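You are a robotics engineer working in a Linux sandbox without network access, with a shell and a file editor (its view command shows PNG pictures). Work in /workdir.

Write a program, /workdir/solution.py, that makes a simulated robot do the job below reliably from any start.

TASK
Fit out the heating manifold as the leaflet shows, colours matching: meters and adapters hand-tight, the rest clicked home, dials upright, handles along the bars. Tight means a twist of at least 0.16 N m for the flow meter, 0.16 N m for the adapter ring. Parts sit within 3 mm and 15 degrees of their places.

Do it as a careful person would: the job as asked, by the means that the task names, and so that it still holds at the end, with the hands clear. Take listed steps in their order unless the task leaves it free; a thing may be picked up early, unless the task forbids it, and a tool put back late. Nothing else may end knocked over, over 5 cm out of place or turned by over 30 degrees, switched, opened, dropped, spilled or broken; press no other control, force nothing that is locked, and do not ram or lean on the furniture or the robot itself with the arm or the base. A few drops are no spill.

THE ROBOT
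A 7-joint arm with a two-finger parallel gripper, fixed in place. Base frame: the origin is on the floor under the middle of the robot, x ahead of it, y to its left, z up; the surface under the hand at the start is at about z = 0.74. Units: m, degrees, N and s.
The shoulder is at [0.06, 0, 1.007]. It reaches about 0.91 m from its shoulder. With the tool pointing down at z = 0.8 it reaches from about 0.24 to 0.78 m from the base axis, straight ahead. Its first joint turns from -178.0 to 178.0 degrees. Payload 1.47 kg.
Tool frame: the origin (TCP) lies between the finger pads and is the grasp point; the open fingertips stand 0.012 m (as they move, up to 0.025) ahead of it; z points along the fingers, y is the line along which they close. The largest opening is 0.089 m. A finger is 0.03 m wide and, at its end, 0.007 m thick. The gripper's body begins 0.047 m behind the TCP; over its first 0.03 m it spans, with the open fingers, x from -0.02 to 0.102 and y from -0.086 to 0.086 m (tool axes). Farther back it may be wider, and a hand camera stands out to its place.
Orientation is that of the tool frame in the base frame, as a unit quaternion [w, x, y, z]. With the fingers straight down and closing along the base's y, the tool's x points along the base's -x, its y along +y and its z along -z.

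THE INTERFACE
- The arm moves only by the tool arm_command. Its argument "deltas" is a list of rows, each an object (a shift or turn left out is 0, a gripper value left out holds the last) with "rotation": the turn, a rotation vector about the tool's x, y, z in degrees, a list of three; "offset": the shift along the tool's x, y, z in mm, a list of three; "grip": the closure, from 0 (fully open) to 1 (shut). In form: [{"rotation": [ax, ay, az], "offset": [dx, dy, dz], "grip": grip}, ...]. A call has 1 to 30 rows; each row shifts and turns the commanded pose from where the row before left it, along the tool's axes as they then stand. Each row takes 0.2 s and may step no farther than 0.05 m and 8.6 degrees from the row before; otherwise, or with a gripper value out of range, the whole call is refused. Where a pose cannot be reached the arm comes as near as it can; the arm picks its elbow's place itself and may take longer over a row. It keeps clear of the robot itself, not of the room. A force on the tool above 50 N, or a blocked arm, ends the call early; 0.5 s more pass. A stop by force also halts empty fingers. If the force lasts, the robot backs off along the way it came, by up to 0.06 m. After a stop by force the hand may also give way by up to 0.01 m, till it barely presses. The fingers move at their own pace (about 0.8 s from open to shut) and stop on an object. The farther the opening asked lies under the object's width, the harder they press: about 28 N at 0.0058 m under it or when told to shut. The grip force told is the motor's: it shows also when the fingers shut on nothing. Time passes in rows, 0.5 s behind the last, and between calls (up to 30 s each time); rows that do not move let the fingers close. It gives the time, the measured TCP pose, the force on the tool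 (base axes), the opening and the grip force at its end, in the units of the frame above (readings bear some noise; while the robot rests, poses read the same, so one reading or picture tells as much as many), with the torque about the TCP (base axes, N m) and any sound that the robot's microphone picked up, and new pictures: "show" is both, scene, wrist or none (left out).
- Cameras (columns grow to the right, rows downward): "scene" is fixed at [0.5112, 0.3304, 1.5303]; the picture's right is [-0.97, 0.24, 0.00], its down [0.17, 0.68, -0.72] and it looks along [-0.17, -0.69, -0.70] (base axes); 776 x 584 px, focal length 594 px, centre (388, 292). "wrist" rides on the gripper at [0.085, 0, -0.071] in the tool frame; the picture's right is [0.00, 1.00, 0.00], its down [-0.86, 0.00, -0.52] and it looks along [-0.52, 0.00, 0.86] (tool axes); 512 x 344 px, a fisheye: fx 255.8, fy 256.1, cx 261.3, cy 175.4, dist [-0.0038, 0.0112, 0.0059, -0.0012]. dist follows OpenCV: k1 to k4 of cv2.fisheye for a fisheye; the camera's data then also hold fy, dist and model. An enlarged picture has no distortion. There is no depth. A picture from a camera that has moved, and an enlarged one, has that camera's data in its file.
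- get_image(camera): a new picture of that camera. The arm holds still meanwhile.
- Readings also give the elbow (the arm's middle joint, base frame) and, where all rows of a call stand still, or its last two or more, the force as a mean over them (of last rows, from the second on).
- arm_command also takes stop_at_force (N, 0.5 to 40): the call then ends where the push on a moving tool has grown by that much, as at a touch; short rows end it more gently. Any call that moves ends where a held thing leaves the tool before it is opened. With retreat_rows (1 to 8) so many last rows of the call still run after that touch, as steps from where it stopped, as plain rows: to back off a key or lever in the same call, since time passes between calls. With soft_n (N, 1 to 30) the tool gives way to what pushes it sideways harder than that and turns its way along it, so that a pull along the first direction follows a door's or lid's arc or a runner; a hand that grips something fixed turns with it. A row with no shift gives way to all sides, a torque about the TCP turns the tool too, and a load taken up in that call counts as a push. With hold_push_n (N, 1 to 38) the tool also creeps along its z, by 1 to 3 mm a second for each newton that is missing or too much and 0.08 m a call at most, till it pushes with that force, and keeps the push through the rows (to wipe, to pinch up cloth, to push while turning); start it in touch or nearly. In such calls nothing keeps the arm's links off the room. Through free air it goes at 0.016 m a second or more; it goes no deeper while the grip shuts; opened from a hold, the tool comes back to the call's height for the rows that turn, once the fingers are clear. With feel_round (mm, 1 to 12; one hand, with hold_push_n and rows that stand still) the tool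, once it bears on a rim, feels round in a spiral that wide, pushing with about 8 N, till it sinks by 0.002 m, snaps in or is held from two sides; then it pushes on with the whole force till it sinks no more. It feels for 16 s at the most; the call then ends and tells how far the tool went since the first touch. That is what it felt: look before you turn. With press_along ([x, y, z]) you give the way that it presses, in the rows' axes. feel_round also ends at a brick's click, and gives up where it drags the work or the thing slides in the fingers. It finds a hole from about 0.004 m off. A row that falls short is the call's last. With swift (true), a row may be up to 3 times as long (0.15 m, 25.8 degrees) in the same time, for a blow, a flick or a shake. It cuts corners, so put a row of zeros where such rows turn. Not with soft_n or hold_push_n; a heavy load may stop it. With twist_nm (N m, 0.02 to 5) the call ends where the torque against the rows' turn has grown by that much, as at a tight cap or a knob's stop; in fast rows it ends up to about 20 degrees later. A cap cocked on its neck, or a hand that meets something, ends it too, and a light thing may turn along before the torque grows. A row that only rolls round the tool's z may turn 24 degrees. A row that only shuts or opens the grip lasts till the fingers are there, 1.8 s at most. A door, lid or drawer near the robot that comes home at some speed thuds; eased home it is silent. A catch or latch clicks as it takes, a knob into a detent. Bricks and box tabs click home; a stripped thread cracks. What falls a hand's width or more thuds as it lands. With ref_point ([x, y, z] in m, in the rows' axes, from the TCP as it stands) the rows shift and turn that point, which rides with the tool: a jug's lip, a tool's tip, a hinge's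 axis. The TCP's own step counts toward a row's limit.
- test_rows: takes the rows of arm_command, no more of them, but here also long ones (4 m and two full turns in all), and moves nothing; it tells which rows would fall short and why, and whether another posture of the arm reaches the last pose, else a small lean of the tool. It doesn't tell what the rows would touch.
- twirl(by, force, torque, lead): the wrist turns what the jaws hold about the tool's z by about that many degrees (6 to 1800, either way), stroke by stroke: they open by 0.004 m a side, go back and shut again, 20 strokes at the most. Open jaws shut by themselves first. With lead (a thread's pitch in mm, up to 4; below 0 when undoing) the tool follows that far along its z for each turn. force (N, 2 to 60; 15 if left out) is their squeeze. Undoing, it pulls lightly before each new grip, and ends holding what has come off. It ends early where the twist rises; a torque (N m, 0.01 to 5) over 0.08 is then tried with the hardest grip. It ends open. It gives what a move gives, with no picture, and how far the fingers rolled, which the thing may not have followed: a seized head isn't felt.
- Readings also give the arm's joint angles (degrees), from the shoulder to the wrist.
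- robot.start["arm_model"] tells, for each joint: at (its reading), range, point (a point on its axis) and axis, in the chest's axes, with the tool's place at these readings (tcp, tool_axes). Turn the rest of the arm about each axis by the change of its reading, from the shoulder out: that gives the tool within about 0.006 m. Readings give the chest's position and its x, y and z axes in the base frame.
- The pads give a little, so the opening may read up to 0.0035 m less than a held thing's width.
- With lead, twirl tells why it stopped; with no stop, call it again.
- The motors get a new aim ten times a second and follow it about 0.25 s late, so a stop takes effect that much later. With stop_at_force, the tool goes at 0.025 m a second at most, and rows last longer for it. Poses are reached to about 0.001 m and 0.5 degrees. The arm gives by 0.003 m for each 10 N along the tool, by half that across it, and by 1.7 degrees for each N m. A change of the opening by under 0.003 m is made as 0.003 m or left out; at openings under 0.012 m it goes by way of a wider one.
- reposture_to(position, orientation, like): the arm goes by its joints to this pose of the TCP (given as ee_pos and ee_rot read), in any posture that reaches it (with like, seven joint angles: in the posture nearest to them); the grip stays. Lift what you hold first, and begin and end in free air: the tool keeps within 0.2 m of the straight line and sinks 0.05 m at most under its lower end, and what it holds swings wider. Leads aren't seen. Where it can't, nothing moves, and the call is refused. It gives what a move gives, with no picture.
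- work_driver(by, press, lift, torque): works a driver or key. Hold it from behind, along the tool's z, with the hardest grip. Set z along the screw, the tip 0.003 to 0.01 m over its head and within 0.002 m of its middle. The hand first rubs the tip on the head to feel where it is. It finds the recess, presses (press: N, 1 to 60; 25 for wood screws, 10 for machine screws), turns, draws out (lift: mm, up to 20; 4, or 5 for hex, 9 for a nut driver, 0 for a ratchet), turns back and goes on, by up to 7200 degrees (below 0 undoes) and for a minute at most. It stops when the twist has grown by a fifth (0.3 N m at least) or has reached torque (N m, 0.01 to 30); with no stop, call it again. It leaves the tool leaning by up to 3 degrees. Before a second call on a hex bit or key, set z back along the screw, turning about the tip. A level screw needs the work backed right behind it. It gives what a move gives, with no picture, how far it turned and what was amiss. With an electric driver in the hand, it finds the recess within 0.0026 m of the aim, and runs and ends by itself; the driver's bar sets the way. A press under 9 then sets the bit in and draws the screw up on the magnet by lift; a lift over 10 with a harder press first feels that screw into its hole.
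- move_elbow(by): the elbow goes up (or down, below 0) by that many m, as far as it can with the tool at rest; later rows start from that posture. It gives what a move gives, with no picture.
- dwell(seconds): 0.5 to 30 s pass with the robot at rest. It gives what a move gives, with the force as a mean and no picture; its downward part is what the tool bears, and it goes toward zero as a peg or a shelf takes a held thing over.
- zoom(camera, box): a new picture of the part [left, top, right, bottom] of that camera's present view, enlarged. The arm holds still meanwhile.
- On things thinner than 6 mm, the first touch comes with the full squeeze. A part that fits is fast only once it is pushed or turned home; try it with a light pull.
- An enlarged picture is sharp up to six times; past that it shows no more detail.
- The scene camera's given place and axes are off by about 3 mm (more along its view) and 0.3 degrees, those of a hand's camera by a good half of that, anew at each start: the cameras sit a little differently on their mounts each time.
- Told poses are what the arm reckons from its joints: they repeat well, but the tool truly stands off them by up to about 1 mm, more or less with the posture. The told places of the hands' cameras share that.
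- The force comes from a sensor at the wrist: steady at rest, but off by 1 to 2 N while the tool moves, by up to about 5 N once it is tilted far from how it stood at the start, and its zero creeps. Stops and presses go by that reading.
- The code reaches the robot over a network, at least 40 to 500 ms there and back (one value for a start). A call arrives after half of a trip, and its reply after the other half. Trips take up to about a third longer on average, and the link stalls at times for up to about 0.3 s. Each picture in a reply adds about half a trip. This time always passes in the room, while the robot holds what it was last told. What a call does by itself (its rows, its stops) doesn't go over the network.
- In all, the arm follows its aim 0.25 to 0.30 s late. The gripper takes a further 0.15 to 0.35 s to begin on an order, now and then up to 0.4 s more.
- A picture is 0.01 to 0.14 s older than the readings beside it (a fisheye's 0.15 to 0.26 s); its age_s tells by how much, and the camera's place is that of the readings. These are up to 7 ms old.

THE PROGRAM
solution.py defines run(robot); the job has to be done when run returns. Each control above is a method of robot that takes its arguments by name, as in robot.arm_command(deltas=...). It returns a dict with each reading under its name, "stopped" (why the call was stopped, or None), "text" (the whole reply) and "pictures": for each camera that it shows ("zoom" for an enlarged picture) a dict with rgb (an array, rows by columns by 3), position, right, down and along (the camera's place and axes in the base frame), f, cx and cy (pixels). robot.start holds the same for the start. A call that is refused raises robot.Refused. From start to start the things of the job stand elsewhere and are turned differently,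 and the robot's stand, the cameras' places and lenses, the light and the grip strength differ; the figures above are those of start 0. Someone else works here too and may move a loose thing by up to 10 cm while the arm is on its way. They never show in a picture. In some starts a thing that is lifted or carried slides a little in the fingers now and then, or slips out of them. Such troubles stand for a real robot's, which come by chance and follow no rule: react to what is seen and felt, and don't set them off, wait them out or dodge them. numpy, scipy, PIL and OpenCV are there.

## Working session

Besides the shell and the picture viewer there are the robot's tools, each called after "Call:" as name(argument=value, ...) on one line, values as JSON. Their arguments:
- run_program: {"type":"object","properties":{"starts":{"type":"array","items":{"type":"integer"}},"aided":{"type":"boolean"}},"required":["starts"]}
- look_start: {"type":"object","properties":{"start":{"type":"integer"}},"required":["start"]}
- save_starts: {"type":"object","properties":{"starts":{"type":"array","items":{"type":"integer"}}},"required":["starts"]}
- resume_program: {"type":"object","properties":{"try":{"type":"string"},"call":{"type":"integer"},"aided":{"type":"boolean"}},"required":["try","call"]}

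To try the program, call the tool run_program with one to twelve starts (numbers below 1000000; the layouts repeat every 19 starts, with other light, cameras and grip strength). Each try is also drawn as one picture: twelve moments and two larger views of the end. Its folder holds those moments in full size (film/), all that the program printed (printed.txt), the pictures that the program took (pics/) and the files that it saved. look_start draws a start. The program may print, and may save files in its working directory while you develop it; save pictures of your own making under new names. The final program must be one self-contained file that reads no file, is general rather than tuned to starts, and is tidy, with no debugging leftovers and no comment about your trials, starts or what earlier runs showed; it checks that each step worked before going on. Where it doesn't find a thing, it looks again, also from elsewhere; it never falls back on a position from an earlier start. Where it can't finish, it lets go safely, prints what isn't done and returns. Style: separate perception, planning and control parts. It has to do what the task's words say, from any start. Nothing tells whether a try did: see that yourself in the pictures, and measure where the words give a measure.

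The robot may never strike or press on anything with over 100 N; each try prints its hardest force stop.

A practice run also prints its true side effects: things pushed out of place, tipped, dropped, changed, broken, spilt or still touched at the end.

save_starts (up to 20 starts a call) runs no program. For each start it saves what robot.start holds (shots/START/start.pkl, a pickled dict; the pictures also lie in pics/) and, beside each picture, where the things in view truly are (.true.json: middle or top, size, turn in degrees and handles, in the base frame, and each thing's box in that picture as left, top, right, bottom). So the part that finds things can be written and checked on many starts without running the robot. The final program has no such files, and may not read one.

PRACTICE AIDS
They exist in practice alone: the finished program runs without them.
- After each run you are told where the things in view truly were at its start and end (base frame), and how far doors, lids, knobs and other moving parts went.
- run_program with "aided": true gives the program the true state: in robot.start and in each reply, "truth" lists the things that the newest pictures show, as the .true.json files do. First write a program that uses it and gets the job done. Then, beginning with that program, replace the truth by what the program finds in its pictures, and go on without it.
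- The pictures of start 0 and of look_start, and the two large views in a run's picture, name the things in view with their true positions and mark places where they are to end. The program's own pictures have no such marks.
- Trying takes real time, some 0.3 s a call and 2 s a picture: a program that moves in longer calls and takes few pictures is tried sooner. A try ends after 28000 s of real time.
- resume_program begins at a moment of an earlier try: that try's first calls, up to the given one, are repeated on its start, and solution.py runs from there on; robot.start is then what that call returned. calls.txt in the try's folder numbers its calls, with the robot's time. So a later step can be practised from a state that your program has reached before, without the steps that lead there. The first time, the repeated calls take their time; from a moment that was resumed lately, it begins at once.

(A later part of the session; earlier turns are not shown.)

Call:
run_program(starts=[0,1,5,7], aided=true)

```text
start 0: the program ran to its end; ended at 26 s after 11 calls; force stops 0; side effects: none; picture: runs/015_start0/film.png
truly, at the start (base frame, m): flow meter middle [0.196, -0.77, 0.752], turned 109.0 degrees; locking collar middle [0.281, -0.748, 0.748], turned 11.0 degrees; adapter ring middle [0.216, -0.391, 0.749], turned 58.0 degrees; green actuator middle [0.636, -0.408, 0.765], turned -110.0 degrees; flow meter middle [0.486, -0.498, 0.757], turned -14.0 degrees; locking collar middle [0.235, -0.713, 0.748], turned 142.0 degrees; adapter ring middle [0.091, -0.542, 0.749], turned -93.0 degrees; orange actuator middle [0.463, -0.036, 0.765], turned 33.0 degrees; flow meter middle [0.236, -0.529, 0.752], turned 43.0 degrees; locking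 collar middle [0.152, -0.425, 0.748], turned -159.0 degrees; adapter ring middle [0.048, -0.686, 0.749], turned 25.0 degrees; purple actuator middle [0.688, -0.229, 0.765], turned -58.0 degrees; air vent middle [0.567, -0.453, 0.756], turned -2.0 degrees; red thermometer middle [0.591, -0.081, 0.756], turned -60.0 degrees; red valve handle middle [0.432, -0.259, 0.749], turned -159.0 degrees; blue thermometer middle [0.738, -0.163, 0.756], turned -171.0 degrees
truly, at the end (base frame, m): flow meter middle [0.196, -0.77, 0.752], turned 109.0 degrees; locking collar middle [0.281, -0.748, 0.748], turned 11.0 degrees; adapter ring middle [0.216, -0.391, 0.749], turned 58.0 degrees; green actuator middle [0.636, -0.408, 0.765], turned -110.0 degrees; flow meter middle [0.486, -0.498, 0.757], turned -14.0 degrees; locking collar middle [0.235, -0.713, 0.748], turned 142.0 degrees; adapter ring middle [0.091, -0.542, 0.749], turned -93.0 degrees; orange actuator middle [0.463, -0.036, 0.765], turned 33.0 degrees; flow meter middle [0.236, -0.529, 0.752], turned 43.0 degrees; locking collar middle [0.152, -0.425, 0.748], turned -159.0 degrees; adapter ring middle [0.048, -0.686, 0.749], turned 25.0 degrees; purple actuator middle [0.688, -0.229, 0.765], turned -58.0 degrees; air vent middle [0.567, -0.453, 0.756], turned -2.0 degrees; red thermometer middle [0.591, -0.081, 0.756], turned -60.0 degrees; red valve handle middle [0.432, -0.259, 0.749], turned -159.0 degrees; blue thermometer middle [0.738, -0.163, 0.756], turned -171.0 degrees
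Traceback (most recent call last):
  File "solution.py", line 1569, in read_leaflet
    self.go(moved_to(self.bench.manifold @ hand_pose(90, 70) @ LENS, mapped(self.bench.manifold, [30, 70, 330])) @ inv(LENS))
    ~~~~~~~^^^^^^^^^^^^^^^^^^^^^^^^^^^^^^^^^^^^^^^^^^^^^^^^^^^^^^^^^^^^^^^^^^^^^^^^^^^^^^^^^^^^^^^^^^^^^^^^^^^^^^^^^^^^^^^^^^
  File "solution.py", line 1549, in go
    self.arm.travel(self.planner.route(self.arm.aim, goal, openings, self.held and self.held.carried), goal, opening)
                    ~~~~~~~~~~~~~~~~~~^^^^^^^^^^^^^^^^^^^^^^^^^^^^^^^^^^^^^^^^^^^^^^^^^^^^^^^^^^^^^^^
  File "solution.py", line 1396, in route
    raise Setback("the place is out of reach")
<run_path>.Setback: the place is out of reach
done 0/16, calls 11, sim 26 s, real 19 s, cpu 4 s

start 1: the program ran to its end; ended at 982 s after 408 calls; force stops 0; side effects: none; picture: runs/015_start1/film.png
truly, at the start (base frame, m): flow meter middle [0.444, -0.11, 0.752], turned 94.0 degrees; locking collar middle [0.743, -0.343, 0.748], turned 62.0 degrees; adapter ring middle [0.592, -0.508, 0.749], turned -122.0 degrees; green actuator middle [0.456, 0.036, 0.765], turned -58.0 degrees; flow meter middle [0.479, -0.502, 0.752], turned -177.0 degrees; locking collar middle [0.79, -0.409, 0.748], turned -137.0 degrees; adapter ring middle [0.735, -0.124, 0.749], turned -157.0 degrees; orange actuator middle [0.523, 0.274, 0.765], turned 25.0 degrees; flow meter middle [0.485, -0.224, 0.752], turned -156.0 degrees; locking collar middle [0.357, -0.361, 0.748], turned 161.0 degrees; adapter ring middle [0.355, -0.155, 0.749], turned -179.0 degrees; purple actuator middle [0.417, 0.268, 0.765], turned -90.0 degrees; air vent middle [0.765, -0.301, 0.756], turned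 -60.0 degrees; red thermometer middle [0.762, 0.151, 0.756], turned 133.0 degrees; red valve handle middle [0.458, 0.438, 0.749], turned 119.0 degrees; blue thermometer middle [0.692, 0.299, 0.756], turned 125.0 degrees
truly, at the end (base frame, m): flow meter middle [0.638, -0.03, 0.858], turned 26.0 degrees; locking collar middle [0.638, -0.03, 0.844], turned 78.0 degrees; adapter ring middle [0.592, -0.508, 0.749], turned -122.0 degrees; green actuator middle [0.456, 0.036, 0.765], turned -58.0 degrees; locking collar middle [0.79, -0.409, 0.748], turned -137.0 degrees; adapter ring middle [0.548, -0.03, 0.803], turned -156.0 degrees; orange actuator middle [0.548, -0.03, 0.829], turned 12.0 degrees; flow meter middle [0.474, -0.351, 0.773], turned -83.0 degrees; locking collar middle [0.357, -0.361, 0.748], turned 161.0 degrees; adapter ring middle [0.474, -0.352, 0.749], turned 90.0 degrees; purple actuator middle [0.417, 0.268, 0.765], turned -90.0 degrees; air vent middle [0.638, -0.154, 0.854], turned -20.0 degrees; red thermometer middle [0.638, 0.082, 0.842], turned -86.0 degrees; red valve handle middle [0.638, 0.135, 0.844], turned -91.0 degrees; blue thermometer middle [0.692, 0.299, 0.756], turned 125.0 degrees; blue valve handle middle [0.604, 0.425, 0.749], turned 7.0 degrees
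flow meter on the flow bar at 0 mm: the arm was stopped on its way
adapter ring on the return bar at 0 mm: the adapter ring does not get tight
adapter ring on the return bar at 0 mm: the adapter ring does not go onto its seat
orange actuator on the return bar at 0 mm: the orange actuator did not click
orange actuator on the return bar at 0 mm: no orange actuator is to be seen
done 5/16, calls 408, sim 982 s, real 928 s, cpu 150 s

start 5: the program ran to its end; ended at 637 s after 229 calls; force stops 0; side effects: none; picture: runs/015_start5/film.png
truly, at the start (base frame, m): flow meter middle [0.723, -0.336, 0.752], turned 2.0 degrees; locking collar middle [0.502, -0.242, 0.748], turned 49.0 degrees; adapter ring middle [0.71, -0.057, 0.749], turned 120.0 degrees; green actuator middle [0.805, 0.335, 0.765], turned -119.0 degrees; flow meter middle [0.748, 0.103, 0.752], turned -129.0 degrees; locking collar middle [0.43, 0.059, 0.748], turned 23.0 degrees; adapter ring middle [0.692, -0.224, 0.749], turned -29.0 degrees; orange actuator middle [0.604, 0.419, 0.765], turned 174.0 degrees; flow meter middle [0.524, -0.309, 0.752], turned -174.0 degrees; locking collar middle [0.776, 0.02, 0.748], turned -141.0 degrees; adapter ring middle [0.326, -0.207, 0.749], turned -106.0 degrees; purple actuator middle [0.344, 0.426, 0.765], turned -118.0 degrees; air vent middle [0.419, -0.041, 0.756], turned -123.0 degrees; red thermometer middle [0.421, 0.349, 0.756], turned 9.0 degrees; red valve handle middle [0.708, 0.361, 0.749], turned 155.0 degrees; blue thermometer middle [0.387, 0.225, 0.756], turned 160.0 degrees
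truly, at the end (base frame, m): flow meter middle [0.723, -0.336, 0.752], turned 2.0 degrees; locking collar middle [0.502, -0.242, 0.748], turned 49.0 degrees; adapter ring middle [0.548, 0.07, 0.802], turned -79.0 degrees; green actuator middle [0.805, 0.335, 0.765], turned -119.0 degrees; locking collar middle [0.43, 0.059, 0.748], turned 23.0 degrees; adapter ring middle [0.692, -0.224, 0.749], turned -29.0 degrees; orange actuator middle [0.548, 0.07, 0.827], turned 74.0 degrees; flow meter middle [0.444, -0.342, 0.773], turned -16.0 degrees; locking collar middle [0.638, 0.07, 0.844], turned -111.0 degrees; adapter ring middle [0.326, -0.207, 0.749], turned -106.0 degrees; purple actuator middle [0.344, 0.426, 0.765], turned -118.0 degrees; air vent middle [0.419, -0.041, 0.756], turned -123.0 degrees; red thermometer middle [0.638, 0.182, 0.842], turned -92.0 degrees; red valve handle middle [0.516, 0.38, 0.749], turned -150.0 degrees; blue thermometer middle [0.387, 0.225, 0.756], turned 160.0 degrees; blue valve handle middle [0.416, 0.125, 0.749], turned -62.0 degrees
flow meter on the flow bar at 0 mm: the flow meter is not where it was
flow meter on the flow bar at 0 mm: the flow meter is not where it was
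air vent on the flow bar at 124 mm: no air vent is to be seen
air vent on the flow bar at 124 mm: no air vent is to be seen
red handle on the flow bar at -165 mm: the hand met something on its way down to the red handle
red handle on the flow bar at -165 mm: the hand met something on its way down to the red handle
done 4/16, calls 229, sim 636 s, real 560 s, cpu 106 s

start 7: the program ran to its end; ended at 810 s after 312 calls; force stops 0; side effects: none; picture: runs/015_start7/film.png
truly, at the start (base frame, m): flow meter middle [0.734, 0.032, 0.752], turned -10.0 degrees; locking collar middle [0.507, -0.389, 0.748], turned -150.0 degrees; adapter ring middle [0.665, -0.343, 0.749], turned 135.0 degrees; green actuator middle [0.834, 0.26, 0.765], turned 144.0 degrees; flow meter middle [0.733, -0.178, 0.752], turned -75.0 degrees; locking collar middle [0.764, -0.31, 0.748], turned -54.0 degrees; adapter ring middle [0.449, -0.474, 0.749], turned 69.0 degrees; orange actuator middle [0.621, 0.411, 0.765], turned 78.0 degrees; flow meter middle [0.751, -0.441, 0.752], turned 97.0 degrees; locking collar middle [0.764, -0.067, 0.748], turned 24.0 degrees; adapter ring middle [0.575, -0.361, 0.749], turned -175.0 degrees; purple actuator middle [0.406, 0.379, 0.765], turned -32.0 degrees; air vent middle [0.421, -0.012, 0.756], turned -88.0 degrees; red thermometer middle [0.685, 0.313, 0.756], turned 32.0 degrees; red valve handle middle [0.75, 0.278, 0.749], turned -110.0 degrees; blue thermometer middle [0.47, 0.268, 0.756], turned 136.0 degrees
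truly, at the end (base frame, m): flow meter middle [0.369, -0.364, 0.773], turned -53.0 degrees; locking collar middle [0.507, -0.389, 0.748], turned -150.0 degrees; adapter ring middle [0.548, -0.03, 0.802], turned -152.0 degrees; green actuator middle [0.834, 0.26, 0.765], turned 144.0 degrees; flow meter middle [0.397, -0.259, 0.773], turned 75.0 degrees; locking collar middle [0.764, -0.31, 0.748], turned -54.0 degrees; adapter ring middle [0.449, -0.474, 0.749], turned 69.0 degrees; orange actuator middle [0.548, -0.03, 0.827], turned -19.0 degrees; flow meter middle [0.751, -0.441, 0.752], turned 97.0 degrees; locking collar middle [0.638, -0.03, 0.844], turned 72.0 degrees; adapter ring middle [0.575, -0.361, 0.749], turned -175.0 degrees; purple actuator middle [0.406, 0.379, 0.765], turned -32.0 degrees; air vent middle [0.638, -0.154, 0.854], turned -128.0 degrees; red thermometer middle [0.638, 0.082, 0.842], turned -90.0 degrees; red valve handle middle [0.638, 0.135, 0.844], turned -91.0 degrees; blue thermometer middle [0.47, 0.268, 0.756], turned 136.0 degrees
flow meter on the flow bar at 0 mm: the flow meter is not where it was
flow meter on the flow bar at 0 mm: the flow meter is not where it was
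red handle on the flow bar at -165 mm: the hand met something on its way down to the red handle
done 6/16, calls 312, sim 810 s, real 709 s, cpu 135 s
```

```bash
cd /workdir && cut -c1-200 runs/015_start1/log.txt | sed -n 1,260p
```

```text
   #1 t9  n=30 g=89 [ 22.4 -72.1 239.6] F [-0.4 -0.1  0.2] Mz -0.01 w88.9 j7 -27  
   #2 t13  n=15 g=89 [-20.2   0.1 195.2] F [-0.1 -0.  -0.1] Mz 0.0 w88.9 j7 -81  
   #3 zoom
   #4 t15  n=7 g=89 [-90.2   0.1 194.7] F [ 0.1  0.2 -0. ] Mz -0.01 w88.9 j7 -72  
   #5 zoom
   #6 t19  n=17 g=89 [ -0.1 -10.5 194.8] F [0.1 0.2 0.1] Mz 0.0 w88.9 j7 2  
   #7 zoom
   #8 t24  n=17 g=89 [ 69.8  -0.2 195.1] F [-0.1  0.1 -0.1] Mz -0.01 w88.9 j7 83  
   #9 zoom
   #10 t27  n=11 g=89 [-10.1  10.4 195. ] F [ 0.1 -0.   0. ] Mz 0.0 w88.9 j7 136  
   #11 zoom
CAL [592.69, -29.5, 739.95, 0.0, 0.0, -90.0] [-0.69, -0.15, -1.2, 0.05, -0.09, -0.0] 0.8516536035174919
   #12 t34  n=25 [ 29.9 107.1 226.1] F [-0.5  0.1  0.2] Mz -0.01 w88.9 j7 18  
   #13 get_image
   #14 zoom
   #15 t38  n=12 g=89 [ -2.7  46.3 323.6] F [-0.5  0.2 -0.1] Mz 0.0 w88.9 j7 1  
   #16 zoom
   #17 t42  n=14 g=89 [-315.8   41.4  324.1] F [-0.1  0.1 -0. ] Mz -0.01 w88.9 j7 6  
   #18 zoom
   #19 t45  n=11 g=89 [-308.2 -163.2  323.7] F [-0.1  0.2 -0.2] Mz 0.0 w88.9 j7 -10  
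   #20 zoom
   #21 t49  n=15 g=89 [  44.4 -160.7  323.4] F [-0.2  0.1 -0.1] Mz -0.01 w88.9 j7 -77  
   #22 zoom
   #23 t53  n=18 g=89 [ 304.1 -160.5  323.2] F [-0.2  0.  -0.1] Mz -0.01 w88.9 j7 3  
   #24 zoom
   #25 t56  n=11 g=89 [312.7  43.7 323. ] F [-0.1 -0.  -0.1] Mz 0.0 w88.9 j7 -2  
   #26 zoom
SURVEY 17 flow meter [  79. -149.   12.] lean 96 m0.53
      flow meter [ 194.9 -107.    12. ] lean 96 m0.44
      flow meter [ 470.2 -112.2   12. ] lean 96 m0.37
      locking collar [312.9 151.2   8. ] lean 0 m0.76
      locking collar [378.6 198.4   8. ] lean 0 m0.69
      locking collar [ 331.1 -234.9    8. ] lean 0 m0.69
      adapter ring [ 93.3 142.5   9.5] lean 0 m0.61
      adapter ring [477.5   0.5   9.5] lean 0 m0.57
      adapter ring [ 125.8 -237.3    9.5] lean 0 m0.56
      green actuator [ -66.  -136.4   25. ] lean 0 m0.58
      orange actuator [-304.2  -70.1   25. ] lean 0 m0.57
      purple actuator [-299.  -175.9   25. ] lean 0 m0.50
      air vent [270.1 172.5  16. ] lean 90 m0.43
      red thermometer [-181.4  169.1   16. ] lean 0 m0.55
      blue thermometer [-329.7   99.2   16. ] lean 0 m0.49
      red handle [-467.6 -135.5    9.4] lean 108 m0.59
      blue handle [-456.    12.1    9.4] lean 108 m0.54
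SEAT flow meter on the flow bar at 0 mm call 26 t 56.5
   #27 t84  n=15 g=89 [  86.8 -131.6  113.1] F [ 0.1  0.2 -0.2] Mz 0.01 w88.9 j7 5  
   #28 zoom
  sight flow meter [  79.9 -148.4   12. ] lean 96 m0.58 moved 1.0 TRUE-est [ 0.6 -0.3  0. ] tilt 96 yaw 94.0(est -114)
   #29 t89  n=1 g=42 [  87.5 -131.1  113.1] F [-0.1  0.3  0. ] Mz 0.0 w42.6 j7 6  
   #30 t90  n=1 g=42 [  87.5 -131.1  113.2] F [-0.   0.2 -0.1] Mz 0.0 w42.6 j7 6  
   #31 t95  stop_=5 n=21 [  88.  -130.4   33. ] F [ 0.   0.2 -0.1] Mz 0.0 w42.6 j7 4  
   #32 t97  n=1 g=0 [  88.  -130.3   33.2] F [-0.   0.1  0.1] Mz 0.01 w25.5 j7 4  
  took Hold(height=17, width=26, closing='across', dip=5, cost=0.0, side=0.0) tilt -12 lean 96 cost 8.6 open 42
   #33 t102  n=15 [ 338.2 -115.3   72.9] F [-0.1  0.3 -0.3] Mz 0.0 w25.5 j7 22  
   #34 zoom
  inhand [-1.5  0.5  1.8  0.1  0.2  0.2] m0.74 lean 96 TRUE-est [1.9 0.5 1.6] tilt 96 yaw 41.0(est -165)
   #35 t103  n=1 [ 340.5 -114.1   65.2] F [-0.2  0.3 -0.3] Mz -0.01 w25.5 j7 22  
   #36 t105  stop_=5 n=7 [ 340.9 -114.3   38.9] F [-0.2  0.2 -0.5] Mz 0.0 w25.5 j7 22  
   #37 t108  stop_=2.5 n=12 [ 341.  -114.2   33.2] F [0.  0.  0.2] Mz 0.0 w25.5 j7 21  stopped in row 12: the force on the tool changed by as much as was asked; the commanded pose now lies on the r
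   #38 t109  n=1 g=42 [ 341.  -114.3   33.2] F [-0.1  0.  -0. ] Mz -0.01 w41.4 j7 21  
   #39 t110  n=2 [ 341.1 -113.7   63.8] F [ 0.   0.1 -0.2] Mz 0.0 w41.4 j7 22  
   #40 t115  n=18 g=89 [ 321.5 -119.4  109.3] F [-0.5 -0.2 -0.1] Mz 0.06 w88.9 j7 140  
   #41 zoom
  sight flow meter [ 321.6 -119.5   12. ] lean 96 m0.59 moved 1.3 TRUE-est [-0.1 -0.1  0. ] tilt 96 yaw 41.0(est -166)
   #42 t118  n=1 g=42 [ 322.4 -118.2  109.3] F [-0.4  0.  -0.1] Mz 0.04 w42.2 j7 139  
   #43 t119  n=1 g=42 [ 322.4 -118.2  109.3] F [-0.4 -0.1 -0.1] Mz 0.05 w42.2 j7 139  
   #44 t124  stop_=5 n=20 [ 322.3 -118.8   28.4] F [-0.6 -0.2 -0.1] Mz 0.07 w42.2 j7 164  
   #45 t125  n=1 g=0 [ 322.4 -119.1   28.5] F [-0.6 -0.2  0. ] Mz 0.06 w25.5 j7 164  
  took Hold(height=17, width=26, closing='across', dip=5, cost=0.0, side=0.0) tilt 52 lean 0 cost 6.7 open 42
   #46 t131  n=29 [ 340.7 -138.8  107.9] F [ 0.2  0.2 -0.2] Mz 0.0 w0.0 j7 44  stopped in row 24: the held thing left the tool; the commanded pose is now the measured one
SETBACK the arm was stopped on its way call 46
   #47 t132  n=4 [ 340.6 -139.1  168. ] F [-0.1  0.2 -0.3] Mz -0.02 w0.0 j7 47  
SEAT flow meter on the flow bar at 0 mm call 47 t 132.4
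   #48 t136  n=10 g=89 [ 190.9 -108.9  110.7] F [ 0.1  0.2 -0.2] Mz 0.0 w88.9 j7 29  
   #49 zoom
  sight flow meter [ 195.  -107.8   12. ] lean 96 m0.48 moved 1.2 TRUE-est [-0.5  0.1  0. ] tilt 96 yaw -156.0(est 15)
   #50 t144  n=1 g=36 [ 191.  -109.5  111.5] F [ 0.1  0.4 -0.3] Mz 0.02 w35.7 j7 30  
   #51 t144  n=1 g=36 [ 191.  -109.5  111.5] F [ 0.1  0.3 -0.2] Mz 0.01 w35.7 j7 30  
   #52 t149  stop_=5 n=20 [ 190.5 -109.2   31.9] F [0.  0.4 0.1] Mz 0.01 w35.7 j7 26  
   #53 t151  n=1 g=0 [ 190.5 -109.3   31.9] F [-0.1  0.4  0.1] Mz 0.0 w25.5 j7 26  
  took Hold(height=17, width=26, closing='across', dip=5, cost=0.0, side=0.0) tilt -32 lean 0 cost 7.7 open 36
   #54 t158  n=30 [ 336.5 -129.8   66.4] F [-0.2  0.4 -0.5] Mz -0.06 w25.5 j7 -133  
   #55 zoom
  inhand [ 1.4 -0.2  0.6 -0.3  1.2 -0.6] m0.89 lean 1 TRUE-est [ 0.7 -0.7 -0.3] tilt 1 yaw -86.0(est 150)
   #56 t159  n=1 [ 337.5 -130.6   57.2] F [0.  0.2 0. ] Mz -0.03 w25.5 j7 -133  
   #57 t161  stop_=5 n=7 [ 337.2 -130.4   31. ] F [-0.2  0.5 -0.5] Mz -0.06 w25.5 j7 -135  
   #58 t163  stop_=2.5 n=12 [ 337.3 -130.1   26.7] F [-0.1  0.5  0.3] Mz -0.03 w25.5 j7 -135  stopped in row 8: the force on the tool changed by as much as was asked; the commanded pose now lies on th
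   #59 t165  n=1 g=42 [ 337.3 -130.1   26.7] F [-0.1  0.5 -0. ] Mz -0.05 w41.4 j7 -135  
   #60 t166  n=2 [ 336.6 -130.5   57. ] F [-0.1  0.5 -0.4] Mz -0.05 w41.4 j7 -133  
   #61 t170  n=15 g=89 [ 319.5 -120.3  117.3] F [-0.1  0.1 -0. ] Mz 0.0 w88.9 j7 -125  
   #62 zoom
  sight flow meter [ 320.4 -121.    32.5] lean 0 m0.42 moved 1.3 TRUE-est [1.1 0.3 0.5] tilt 0 yaw -86.0(est 90)
   #63 t178  n=25 g=89 [ 320.  -121.   116.8] F [-0.1  0.1 -0. ] Mz -0.01 w88.9 j7 17  
   #64 zoom
  sight flow meter [ 288.3 -133.2   12. ] lean 96 m0.34 moved 40.1 TRUE-est [ 0.2 -0.5  0. ] tilt 96 yaw -61.0(est 112)
   #65 t186  n=21 g=89 [ 287.7 -133.1  109.2] F [0.1 0.2 0. ] Mz 0.01 w88.9 j7 133  
   #66 zoom
  sight flow meter [ 287.9 -133.7   12. ] lean 96 m0.53 moved 0.6 TRUE-est [ 0.6 -0.   0. ] tilt 96 yaw -61.0(est 111)
   #67 t194  n=20 g=89 [ 283.3 -135.4  103.1] F [-0.1  0.2  0. ] Mz 0.0 w88.9 j7 32  
   #68 zoom
  sight flow meter [ 288.3 -133.2   12. ] lean 96 m0.48 moved 0.7 TRUE-est [ 0.2 -0.5  0. ] tilt 96 yaw -61.0(est 111)
   #69 t199  n=1 g=81 [ 285.7 -133.6  104.5] F [-0.2  0.2 -0.1] Mz 0.0 w80.9 j7 34  
   #70 t200  n=1 g=81 [ 285.7 -133.6  104.5] F [-0.1  0.3  0.1] Mz -0.01 w80.9 j7 34  
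   #71 t205  stop_=5 n=21 [ 287.  -133.1   23.6] F [0.  0.3 0.1] Mz 0.0 w80.9 j7 33  
   #72 t207  n=1 g=0 [ 286.9 -133.2   23.8] F [-0.1  0.4  0.3] Mz 0.0 w65.7 j7 33  
  took Hold(height=32.5, width=65, closing='z', dip=9.0, cost=1.5, side=0.0) tilt 8 lean 96 cost 10.2 open 81
   #73 t210  n=11 [ 229.7 -194.3   63.3] F [ 0.1  0.1 -0.2] Mz 0.0 w65.7 j7 53  
   #74 zoom
  inhand [-0.9  0.3  0.6  0.2  0.2  0.3] m0.81 lean 96 TRUE-est [ 0.2 -0.1  0.6] tilt 95 yaw -84.0(est 90)
   #75 t211  n=1 [ 230.2 -194.5   53.7] F [ 0.1  0.1 -0.3] Mz 0.0 w65.7 j7 54  
   #76 t213  stop_=5 n=7 [ 230.2 -194.1   28.2] F [ 0.1  0.4 -0.4] Mz 0.0 w65.7 j7 53  
   #77 t216  stop_=2.5 n=12 [ 231.1 -193.9   23.9] F [0.1 0.3 0.4] Mz 0.0 w65.7 j7 53  stopped in row 10: the force on the tool changed by as much as was asked; the commanded pose now lies on the r
   #78 t217  n=1 g=81 [ 231.1 -193.9   23.8] F [0.1 0.3 0.2] Mz 0.0 w81.3 j7 53  
   #79 t218  n=2 [ 230.9 -194.4   54.2] F [ 0.2  0.2 -0.1] Mz -0.01 w81.3 j7 54  
   #80 t223  n=19 g=89 [ 231.5 -199.8  110.3] F [0.2 0.2 0.2] Mz 0.01 w88.9 j7 -25  
   #81 zoom
  sight flow meter [ 234.5 -193.7   12. ] lean 96 m0.49 moved 3.5 TRUE-est [ 0.1 -0.   0. ] tilt 96 yaw -85.0(est 91)
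   #82 t228  n=1 g=42 [ 234.7 -198.6  111.5] F [0.1 0.2 0.2] Mz 0.01 w42.6 j7 -25  
   #83 t229  n=1 g=42 [ 234.7 -198.6  111.5] F [0.2 0.2 0.1] Mz 0.01 w42.6 j7 -25  
   #84 t234  stop_=5 n=20 [ 234.3 -198.2   31.7] F [0.3 0.3 0.2] Mz 0.02 w42.6 j7 -23  
   #85 t236  n=1 g=0 [ 234.2 -198.3   31.8] F [0.3 0.3 0.1] Mz 0.03 w25.5 j7 -23  
  took Hold(height=17, width=26, closing='across', dip=5, cost=0.0, side=0.0) tilt -32 lean 0 cost 6.2 open 42
   #86 t242  n=26 [ 249.4 -195.9   66.6] F [ 0.2  0.5 -0.2] Mz 0.02 w25.5 j7 -151  
   #87 zoom
  inhand [ 2.2 -0.3  0.4  0.2  1.2  0.4] m0.89 lean 1 TRUE-est [ 1.4  0.3 -0.2] tilt 1 yaw -37.0(est 180)
   #88 t243  n=1 [ 251.4 -195.7   56.1] F [ 0.3  0.7 -0.3] Mz 0.04 w25.5 j7 -151  
   #89 t245  stop_=5 n=7 [ 250.4 -196.2   29.6] F [ 0.2  0.5 -0.2] Mz 0.02 w25.5 j7 -152  
   #90 t248  stop_=2.5 n=12 [ 250.2 -196.4   27. ] F [0.1 0.8 0.1] Mz 0.0 w25.5 j7 -152  stopped in row 8: the force on the tool changed by as much as was asked; the commanded pose now lies on the ro
   #91 t249  n=1 g=42 [ 250.2 -196.4   27. ] F [ 0.1  0.7 -0. ] Mz 0.02 w41.4 j7 -152  
   #92 t250  n=2 [ 250.4 -196.1   56.5] F [0.2 0.6 0. ] Mz 0.03 w41.4 j7 -151  
   #93 t254  n=15 g=89 [ 229.5 -196.2  116.5] F [0.1 0.4 0.2] Mz 0.0 w88.9 j7 -127  
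   #94 zoom
  sight flow meter [ 231.7 -196.4   32.5] lean 0 m0.43 moved 2.2 TRUE-est [ 0.8 -0.3  0.5] tilt 0 yaw -37.0(est 90)
   #95 t258  n=1 g=42 [ 231.5 -195.7  116.5] F [-0.1  0.4  0. ] Mz 0.0 w41.4 j7 -127  
   #96 t259  n=1 g=42 [ 231.5 -195.7  116.5] F [-0.   0.3  0.1] Mz 0.0 w41.4 j7 -127  
   #97 t263  stop_=5 n=20 [ 231.5 -196.    37. ] F [0.1 0.  0. ] Mz 0.01 w41.4 j7 -124  
   #98 t265  n=1 g=0 [ 231.2 -196.1   36.7] F [0.1 0.2 0.1] Mz 0.01 w25.5 j7 -124  
  took Hold(height=17, width=26, closing='across', dip=5, cost=0.0, side=0.0) tilt 0 lean None cost -0.8 open 42
   #99 t269  n=17 [ -1.3  45.1 166.9] F [-0.1  0.2 -0.4] Mz 0.01 w25.5 j7 -140  
   #100 zoom
  inhand [-1.8 -0.3  0.7 -0.2 -0.6 -0. ] m0.80 lean 1 TRUE-est [0.6 0.  1.1] tilt 0 yaw 18.0(est 145)
   #101 zoom
  refit [ 0.   0.  -0.1]
   #102 t271  n=3 [ -1.8  43.9 136.5] F [ 0.1  0.4 -0.4] Mz 0.01 w25.5 j7 -139  
   #103 t273  stop_=3 n=9 [ -1.1  44.2 130.3] F [-0.1 -0.7  0.2] Mz 0.0 w25.5 j7 -138  stopped in row 8: the force on the tool changed by as much as was asked; the commanded pose now lies on the ro
   #104 t279  hold_=8 feel_=3 n=5 [ -0.5  44.4 127. ] F [-0.9 -0.6  6.8] Mz 0.0 w25.5 j7 -138  stopped in row 5: it sank and bears again, or is held from two sides; the commanded pose is now the measu
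   #105 t281  hold_=1 soft_=3 n=5 [ -0.5  44.4 127. ] F [0.6 0.  0.4] Mz 0.0 w25.5 j7 -138  
   #106 t287  hold_=4 twist=0.12 n=30 [  1.6  45.3 125.8] F [ 0.4 -0.1  3.8] Mz 0.03 w25.5 j7 84  
   #107 t290  hold_=4 twist=0.12 n=8 [  0.8  44.  125.5] F [ 0.  -0.8  3.5] Mz 0.02 w25.5 j7 144  
   #108 t291  hold_=1 soft_=3 n=5 [  0.8  44.  125.5] F [ 1.7 -1.4  1.2] Mz -0.03 w25.5 j7 143  
   #109 t293  n=1 g=33 [  0.6  43.8 125.3] F [ 0.7 -0.3  0.2] Mz 0.0 w32.3 j7 143  
   #110 t294  n=1 [ -0.8  44.1 124.8] F [-0.1  0.3  0. ] Mz 0.0 w32.3 j7 144  
   #111 t297  n=14 [ -0.6  45.3 125.3] F [-0.1  0.2  0.2] Mz 0.01 w32.3 j7 -139  
   #112 t298  n=1 g=0 [  0.3  45.  125.3] F [-0.4  0.1  0.1] Mz 0.01 w25.8 j7 -139  
   #113 t302  twist=0.1 n=14 [  0.4  44.8 123.8] F [ 1.4 -2.2 -0.3] Mz 0.03 w25.8 j7 143  
   #114 t304  n=1 g=33 [ -0.5  44.5 123.8] F [ 0.5 -0.5 -0.2] Mz 0.01 w32.7 j7 143  
   #115 t305  n=1 [ -0.5  44.5 123.8] F [0.2 0.4 0. ] Mz 0.0 w32.7 j7 143  
   #116 t308  n=14 [ -0.4  45.3 124. ] F [-0.1  0.4  0. ] Mz 0.02 w32.7 j7 -139  
   #117 t309  n=1 g=0 [ -0.5  44.7 123.7] F [-0.4 -0.   0.1] Mz 0.0 w25.5 j7 -139  
   #118 t314  twist=0.1 n=14 [  0.7  44.6 121.9] F [-1.  -2.1  0. ] Mz 0.03 w25.5 j7 143  
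   #119 t316  n=1 g=33 [ -0.4  45.1 123. ] F [-0.2 -0.1 -0.5] Mz 0.0 w32.3 j7 142  
   #120 t317  n=1 [ -0.5  45.1 123.1] F [ 0.   0.4 -0.2] Mz 0.0 w32.3 j7 142  
   #121 t320  n=14 [ -0.6  45.3 122.5] F [ 0.   0.4 -0.1] Mz 0.02 w32.3 j7 -139  
   #122 t321  n=1 g=0 [  0.   44.7 122.6] F [-0.4  0.1 -0.1] Mz 0.02 w25.5 j7 -138  
   #123 t324  twist=0.1 n=14 [  0.3  44.9 121.6] F [-1.9  1.5  0.8] Mz -0.17 w25.5 j7 19  stopped in row 10: the torque grew by the amount asked; the commanded pose is now the measured one
   #124 t325  n=2 [  0.2  44.9 121.6] F [-3.   1.4  1.1] Mz 0.16 w25.5 j7 21  
   #125 t326  n=2 [  0.2  44.9 121.6] F [-2.9  1.8  1. ] Mz 0.19 w25.5 j7 24  
   #126 t327  n=2 [  0.2  44.9 121.6] F [-3.   1.4  1. ] Mz 0.26 w25.5 j7 27  
   #127 t329  n=1 g=33 [  0.7  46.2 121.7] F [-1.   0.7  0.1] Mz 0.0 w33.4 j7 27  
   #128 t330  n=4 [  0.9  45.7 191.7] F [-0.2  0.4 -0.4] Mz 0.01 w33.4 j7 27  
   #129 zoom
  seated flow meter [  0.3  45.  117.1] lean 0 m0.85 bottom 84.6 TRUE-est [0.2 0.3 0.9] tilt 0 yaw 26.0(est -90)
SEAT locking collar on the flow bar at 0 mm call 129 t 330.1
   #130 t341  n=23 g=89 [315.9 154.2 109.9] F [-0.2  0.2 -0.1] Mz 0.02 w88.9 j7 -112  
   #131 zoom
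  sight locking collar [313.2 150.2   8. ] lean 0 m0.67 moved 1.0 TRUE-est [ 0.3  0.1 -0. ] tilt 0 yaw 62.0(est 90)
   #132 t356  n=29 g=89 [314.2 152.3 111.2] F [-0.2  0.2 -0.2] Mz 0.01 w88.9 j7 73  
   #133 zoom
  sight locking collar [314.2 150.8   8. ] lean 0 m0.76 moved 1.2 TRUE-est [-0.7 -0.5 -0. ] tilt 0 yaw 62.0(est 90)
   #134 t364  n=1 g=48 [312.7 153.4 112.9] F [-0.2 -0.1 -0.2] Mz 0.02 w48.3 j7 76  
   #135 t365  n=1 g=48 [312.7 153.4 112.8] F [-0.2  0.1 -0.3] Mz 0.02 w48.3 j7 76  
   #136 t370  stop_=5 n=21 [312.  153.3  34. ] F [-0.3  0.2  0. ] Mz 0.03 w48.3 j7 79  
   #137 t372  n=1 g=0 [311.9 153.5  33.5] F [-0.3  0.2 -0.1] Mz 0.03 w31.9 j7 79  
  took Hold(height=10, width=32, closing='across', dip=7, cost=0.0, side=0.0) tilt 32 lean 0 cost 9.9 open 48
   #138 t376  n=16 [ 320.7 -116.9   73.1] F [-0.1  0.2 -0.2] Mz 0.03 w31.9 j7 112  
   #139 zoom
  inhand [ 2.   0.4 -0.4  0.2 -6.9  0.2] m0.73 lean 8 TRUE-est [ 0.4  0.3 -0.7] tilt 1 yaw 15.0(est 45)
   #140 t377  n=1 [ 317.8 -113.3   62.6] F [ 0.   0.3 -0.6] Mz 0.02 w31.9 j7 116  
   #141 t379  stop_=5 n=7 [ 317.4 -112.7   44.5] F [-0.1  0.4  0.7] Mz 0.01 w31.9 j7 117  stopped in row 7: the force on the tool changed by as much as was asked; the commanded pose now lies on the ro
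   #142 t381  n=1 g=48 [ 317.7 -113.7   44.3] F [0.  0.2 0.1] Mz 0.03 w48.3 j7 117  
   #143 t382  n=2 [ 317.9 -113.9   74.2] F [-0.2  0.1 -0.4] Mz 0.01 w48.3 j7 116  
   #144 t385  n=10 g=89 [ 321.3 -117.5  107.1] F [ 0.1  0.3 -0.4] Mz 0.0 w88.5 j7 81  
   #145 zoom
  sight locking collar [ 319.  -115.1    8. ] lean 0 m0.37 moved 2.2 TRUE-est [ 3.5 -2.6 11. ] tilt 0 yaw 15.0(est 90)
   #146 t389  n=1 g=48 [ 319.7 -115.9  107.1] F [-0.2  0.2 -0.2] Mz 0.01 w48.3 j7 81  
   #147 t390  n=1 g=48 [ 319.7 -115.9  107.2] F [-0.1  0.2 -0.2] Mz 0.01 w48.3 j7 81  
   #148 t394  stop_=5 n=20 [ 319.5 -116.    27.1] F [ 0.   0.2 -0.3] Mz 0.01 w48.3 j7 77  
   #149 t396  n=1 g=0 [ 319.5 -116.    27.3] F [ 0.   0.3 -0.1] Mz 0.0 w31.9 j7 77  
  took Hold(height=10, width=32, closing='across', dip=7, cost=0.0, side=0.0) tilt 0 lean None cost -1.4 open 48
   #150 t400  n=17 [  0.5  43.8 213.4] F [-0.   0.4 -0.3] Mz 0.0 w31.9 j7 55  
   #151 zoom
  inhand [  3.2   0.1 -10.4   0.5  -2.1   0. ] m0.63 lean 2 TRUE-est [0.3 0.1 0.8] tilt 0 yaw 87.0(est 160)
   #152 zoom
  refit [ 0.1  0.2 -0.1]
   #153 t403  n=4 [ -2.6  43.  171.2] F [-0.1  0.2 -0.2] Mz 0.01 w31.9 j7 66  
   #154 t406  stop_=3 n=25 [ -2.9  43.5 145.7] F [ 0.9  0.6 -0.6] Mz 0.02 w31.9 j7 66  stopped in row 13: the force on the tool changed by as much as was asked; the commanded pose now lies on the r
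   #155 t411  hold_=8 feel_=3 n=5 [ -2.8  44.1 113.7] F [1.2 1.8 2.1] Mz 0.01 w31.9 j7 66  stopped in row 5: it sank and bears again, or is held from two sides; the commanded pose is now the measured 
   #156 t413  hold_=1 soft_=3 n=5 [ -2.9  44.3 113.8] F [-0.3  0.6  0.9] Mz 0.0 w31.9 j7 66  
   #157 t414  hold_=10 soft_=3 n=5 [ -3.1  44.5 113.4] F [-3.5  1.   8.2] Mz 0.0 w31.9 j7 66  
   #158 t416  hold_=16 soft_=3 n=5 [ -3.2  44.2 113. ] F [-4.   1.2 14.2] Mz 0.0 w31.9 j7 66  
   #159 t418  hold_=22 soft_=3 n=5 [ -3.1  43.8 112.1] F [-4.   1.  19.3] Mz -0.04 w31.9 j7 66 snap 
   #160 t419  hold_=1 soft_=3 n=5 [ -3.1  43.9 112.1] F [4.8 0.1 5.2] Mz 0.0 w31.9 j7 66  
   #161 t421  n=1 g=40 [ -3.   43.9 112. ] F [ 0.1  0.5 -0.1] Mz 0.0 w39.9 j7 66  
   #162 t422  n=4 [ -3.2  42.3 179.6] F [ 0.1  0.5 -0.5] Mz 0.01 w39.9 j7 66  
   #163 zoom
  seated locking collar [  0.3  45.5 103.5] lean 1 m0.59 bottom 95.5 TRUE-est [ 0.2 -0.2  0.5] tilt 0 yaw 78.0(est -90)
SEAT adapter ring on the return bar at 0 mm call 163 t 422.5
   #164 t426  n=11 g=89 [ 93.1 140.8 102. ] F [ 0.   0.6 -0.3] Mz 0.01 w88.5 j7 19  
   #165 zoom
  sight adapter ring [ 94.  142.2   9.5] lean 0 m0.63 moved 0.7 TRUE-est [ 0.5  0.1 -0.5] tilt 0 yaw -157.0(est 90)
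   #166 t428  n=1 g=58 [ 94.3 139.8 102. ] F [ 0.   0.5 -0.4] Mz 0.0 w57.8 j7 19  
   #167 t429  n=1 g=58 [ 94.3 139.8 101.9] F [-0.   0.4 -0.5] Mz 0.0 w57.8 j7 19  
   #168 t434  stop_=5 n=20 [ 93.7 139.7  22. ] F [ 0.1  0.5 -0.4] Mz 0.01 w57.8 j7 18  
   #169 t436  n=1 g=0 [ 93.9 140.4  24. ] F [-0.4 -0.3  1.8] Mz 0.02 w41.0 j7 19  
  took Hold(height=7, width=42, closing='across', dip=5.2, cost=0.0, side=0.0) tilt 0 lean None cost -1.5 open 58
   #170 t439  n=15 [  0.1 -47.3 121.9] F [ 0.   0.2 -0.5] Mz 0.0 w41.0 j7 16  
   #171 zoom
  inhand [ 0.7  0.2 -0.3  0.2 -0.3  0. ] m0.75 lean 1 TRUE-est [0.  1.1 0.7] tilt 0 yaw -146.0(est 100)
   #172 zoom
  refit [ 0.2 -0.  -0. ]
   #173 t441  n=3 [ -0.8 -48.3  90.3] F [ 0.1  0.3 -0.3] Mz 0.01 w41.0 j7 17  
   #174 t443  stop_=3 n=10 [ -0.2 -46.8  84.4] F [ 3.4  0.7 -1.6] Mz 0.01 w41.0 j7 17  stopped in row 7: the force on the tool changed by as much as was asked; the commanded pose now lies on the ro
   #175 t461  hold_=8 feel_=3 n=5 [ -0.6 -47.5  79.9] F [1.4 0.3 7.2] Mz -0.02 w40.7 j7 18  
   #176 t462  hold_=1 soft_=3 n=5 [ -0.6 -47.3  79.9] F [3.2 1.7 2. ] Mz 0.04 w40.7 j7 19  
   #177 t467  hold_=4 twist=0.12 n=17 [ -0.7 -42.2  79.4] F [2.5 1.7 4.5] Mz 0.03 w40.7 j7 148  
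   #178 t468  hold_=1 soft_=3 n=5 [ -0.8 -42.2  79.4] F [3.5 1.5 1.4] Mz 0.0 w40.7 j7 149  
   #179 t470  n=1 g=49 [ -1.2 -43.5  78.5] F [0.9 0.6 0.1] Mz 0.0 w48.6 j7 148  
   #180 t470  n=1 [ -0.2 -46.6  78.4] F [ 0.2  0.5 -0.4] Mz 0.01 w48.6 j7 145  
   #181 t472  n=7 [  0.6 -46.6  78.7] F [ 0.2  0.6 -0.6] Mz 0.0 w48.6 j7 16  
   #182 t474  n=1 g=0 [  0.  -46.2  78.8] F [ 0.2  0.8 -0.5] Mz 0.0 w42.2 j7 16  
   #183 t477  twist=0.1 n=7 [ -0.2 -43.3  78.1] F [ 6.5  2.2 -0.7] Mz 0.04 w42.2 j7 145  
   #184 t479  n=1 g=49 [ -0.1 -43.4  78.1] F [ 0.3  0.8 -0.6] Mz 0.0 w48.6 j7 146  
   #185 t480  n=1 [ -0.2 -43.3  78.1] F [ 0.2  0.6 -0.6] Mz 0.0 w48.6 j7 146  
   #186 t482  n=7 [  0.3 -46.4  78.1] F [ 0.2  0.4 -0.3] Mz 0.0 w48.6 j7 15  
   #187 t484  n=1 g=0 [ -0.1 -46.2  78.1] F [ 0.3  0.8 -0.3] Mz -0.01 w41.0 j7 16  
   #188 t486  twist=0.1 n=7 [ -0.3 -43.5  77.5] F [ 7.4  1.6 -0.7] Mz 0.01 w40.7 j7 145  
   #189 t488  n=1 g=49 [ -0.4 -43.5  77.5] F [ 0.3  0.7 -0.7] Mz 0.0 w49.0 j7 145  
   #190 t489  n=1 [ -0.4 -43.5  77.5] F [ 0.1  0.5 -0.6] Mz 0.0 w49.0 j7 145  
   #191 t491  n=7 [ -0.8 -46.3  77. ] F [ 0.2  0.3 -0.5] Mz -0.01 w49.0 j7 16  
   #192 t493  n=1 g=0 [  0.2 -45.8  77.2] F [ 1.8  0.7 -0.6] Mz -0.01 w42.2 j7 16  
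   #193 t496  twist=0.1 n=7 [ -0.3 -43.8  76.8] F [ 5.8  1.  -0.6] Mz 0.03 w42.2 j7 145  
   #194 t497  n=1 g=49 [ -0.2 -43.9  76.8] F [ 0.3  0.6 -0.5] Mz 0.01 w48.6 j7 146  
   #195 t498  n=1 [ -0.2 -43.8  76.8] F [ 0.1  0.4 -0.5] Mz 0.0 w48.6 j7 146  
   #196 t500  n=7 [ -0.4 -46.5  75.9] F [ 0.4  0.5 -0.6] Mz 0.0 w48.6 j7 15  
   #197 t502  n=1 g=0 [ -0.1 -46.4  76.9] F [ 0.3  0.4 -0.2] Mz -0.02 w41.0 j7 16  
   #198 t504  twist=0.1 n=7 [ -0.5 -43.2  76.3] F [ 5.7  3.2 -0.3] Mz 0.1 w41.0 j7 144  
   #199 t506  n=1 g=49 [ -0.4 -43.2  76.3] F [ 0.3  1.  -0.3] Mz 0.01 w49.0 j7 145  
   #200 t506  n=1 [ -0.5 -43.2  76.3] F [ 0.3  0.6 -0.4] Mz 0.0 w49.0 j7 145  
   #201 t509  n=7 [  0.  -46.3  75.3] F [ 0.4  0.4 -0.6] Mz 0.0 w49.0 j7 16  
   #202 t510  n=1 g=0 [ -0.2 -46.   76. ] F [ 0.4  0.8 -0.2] Mz 0.0 w42.2 j7 16  
```

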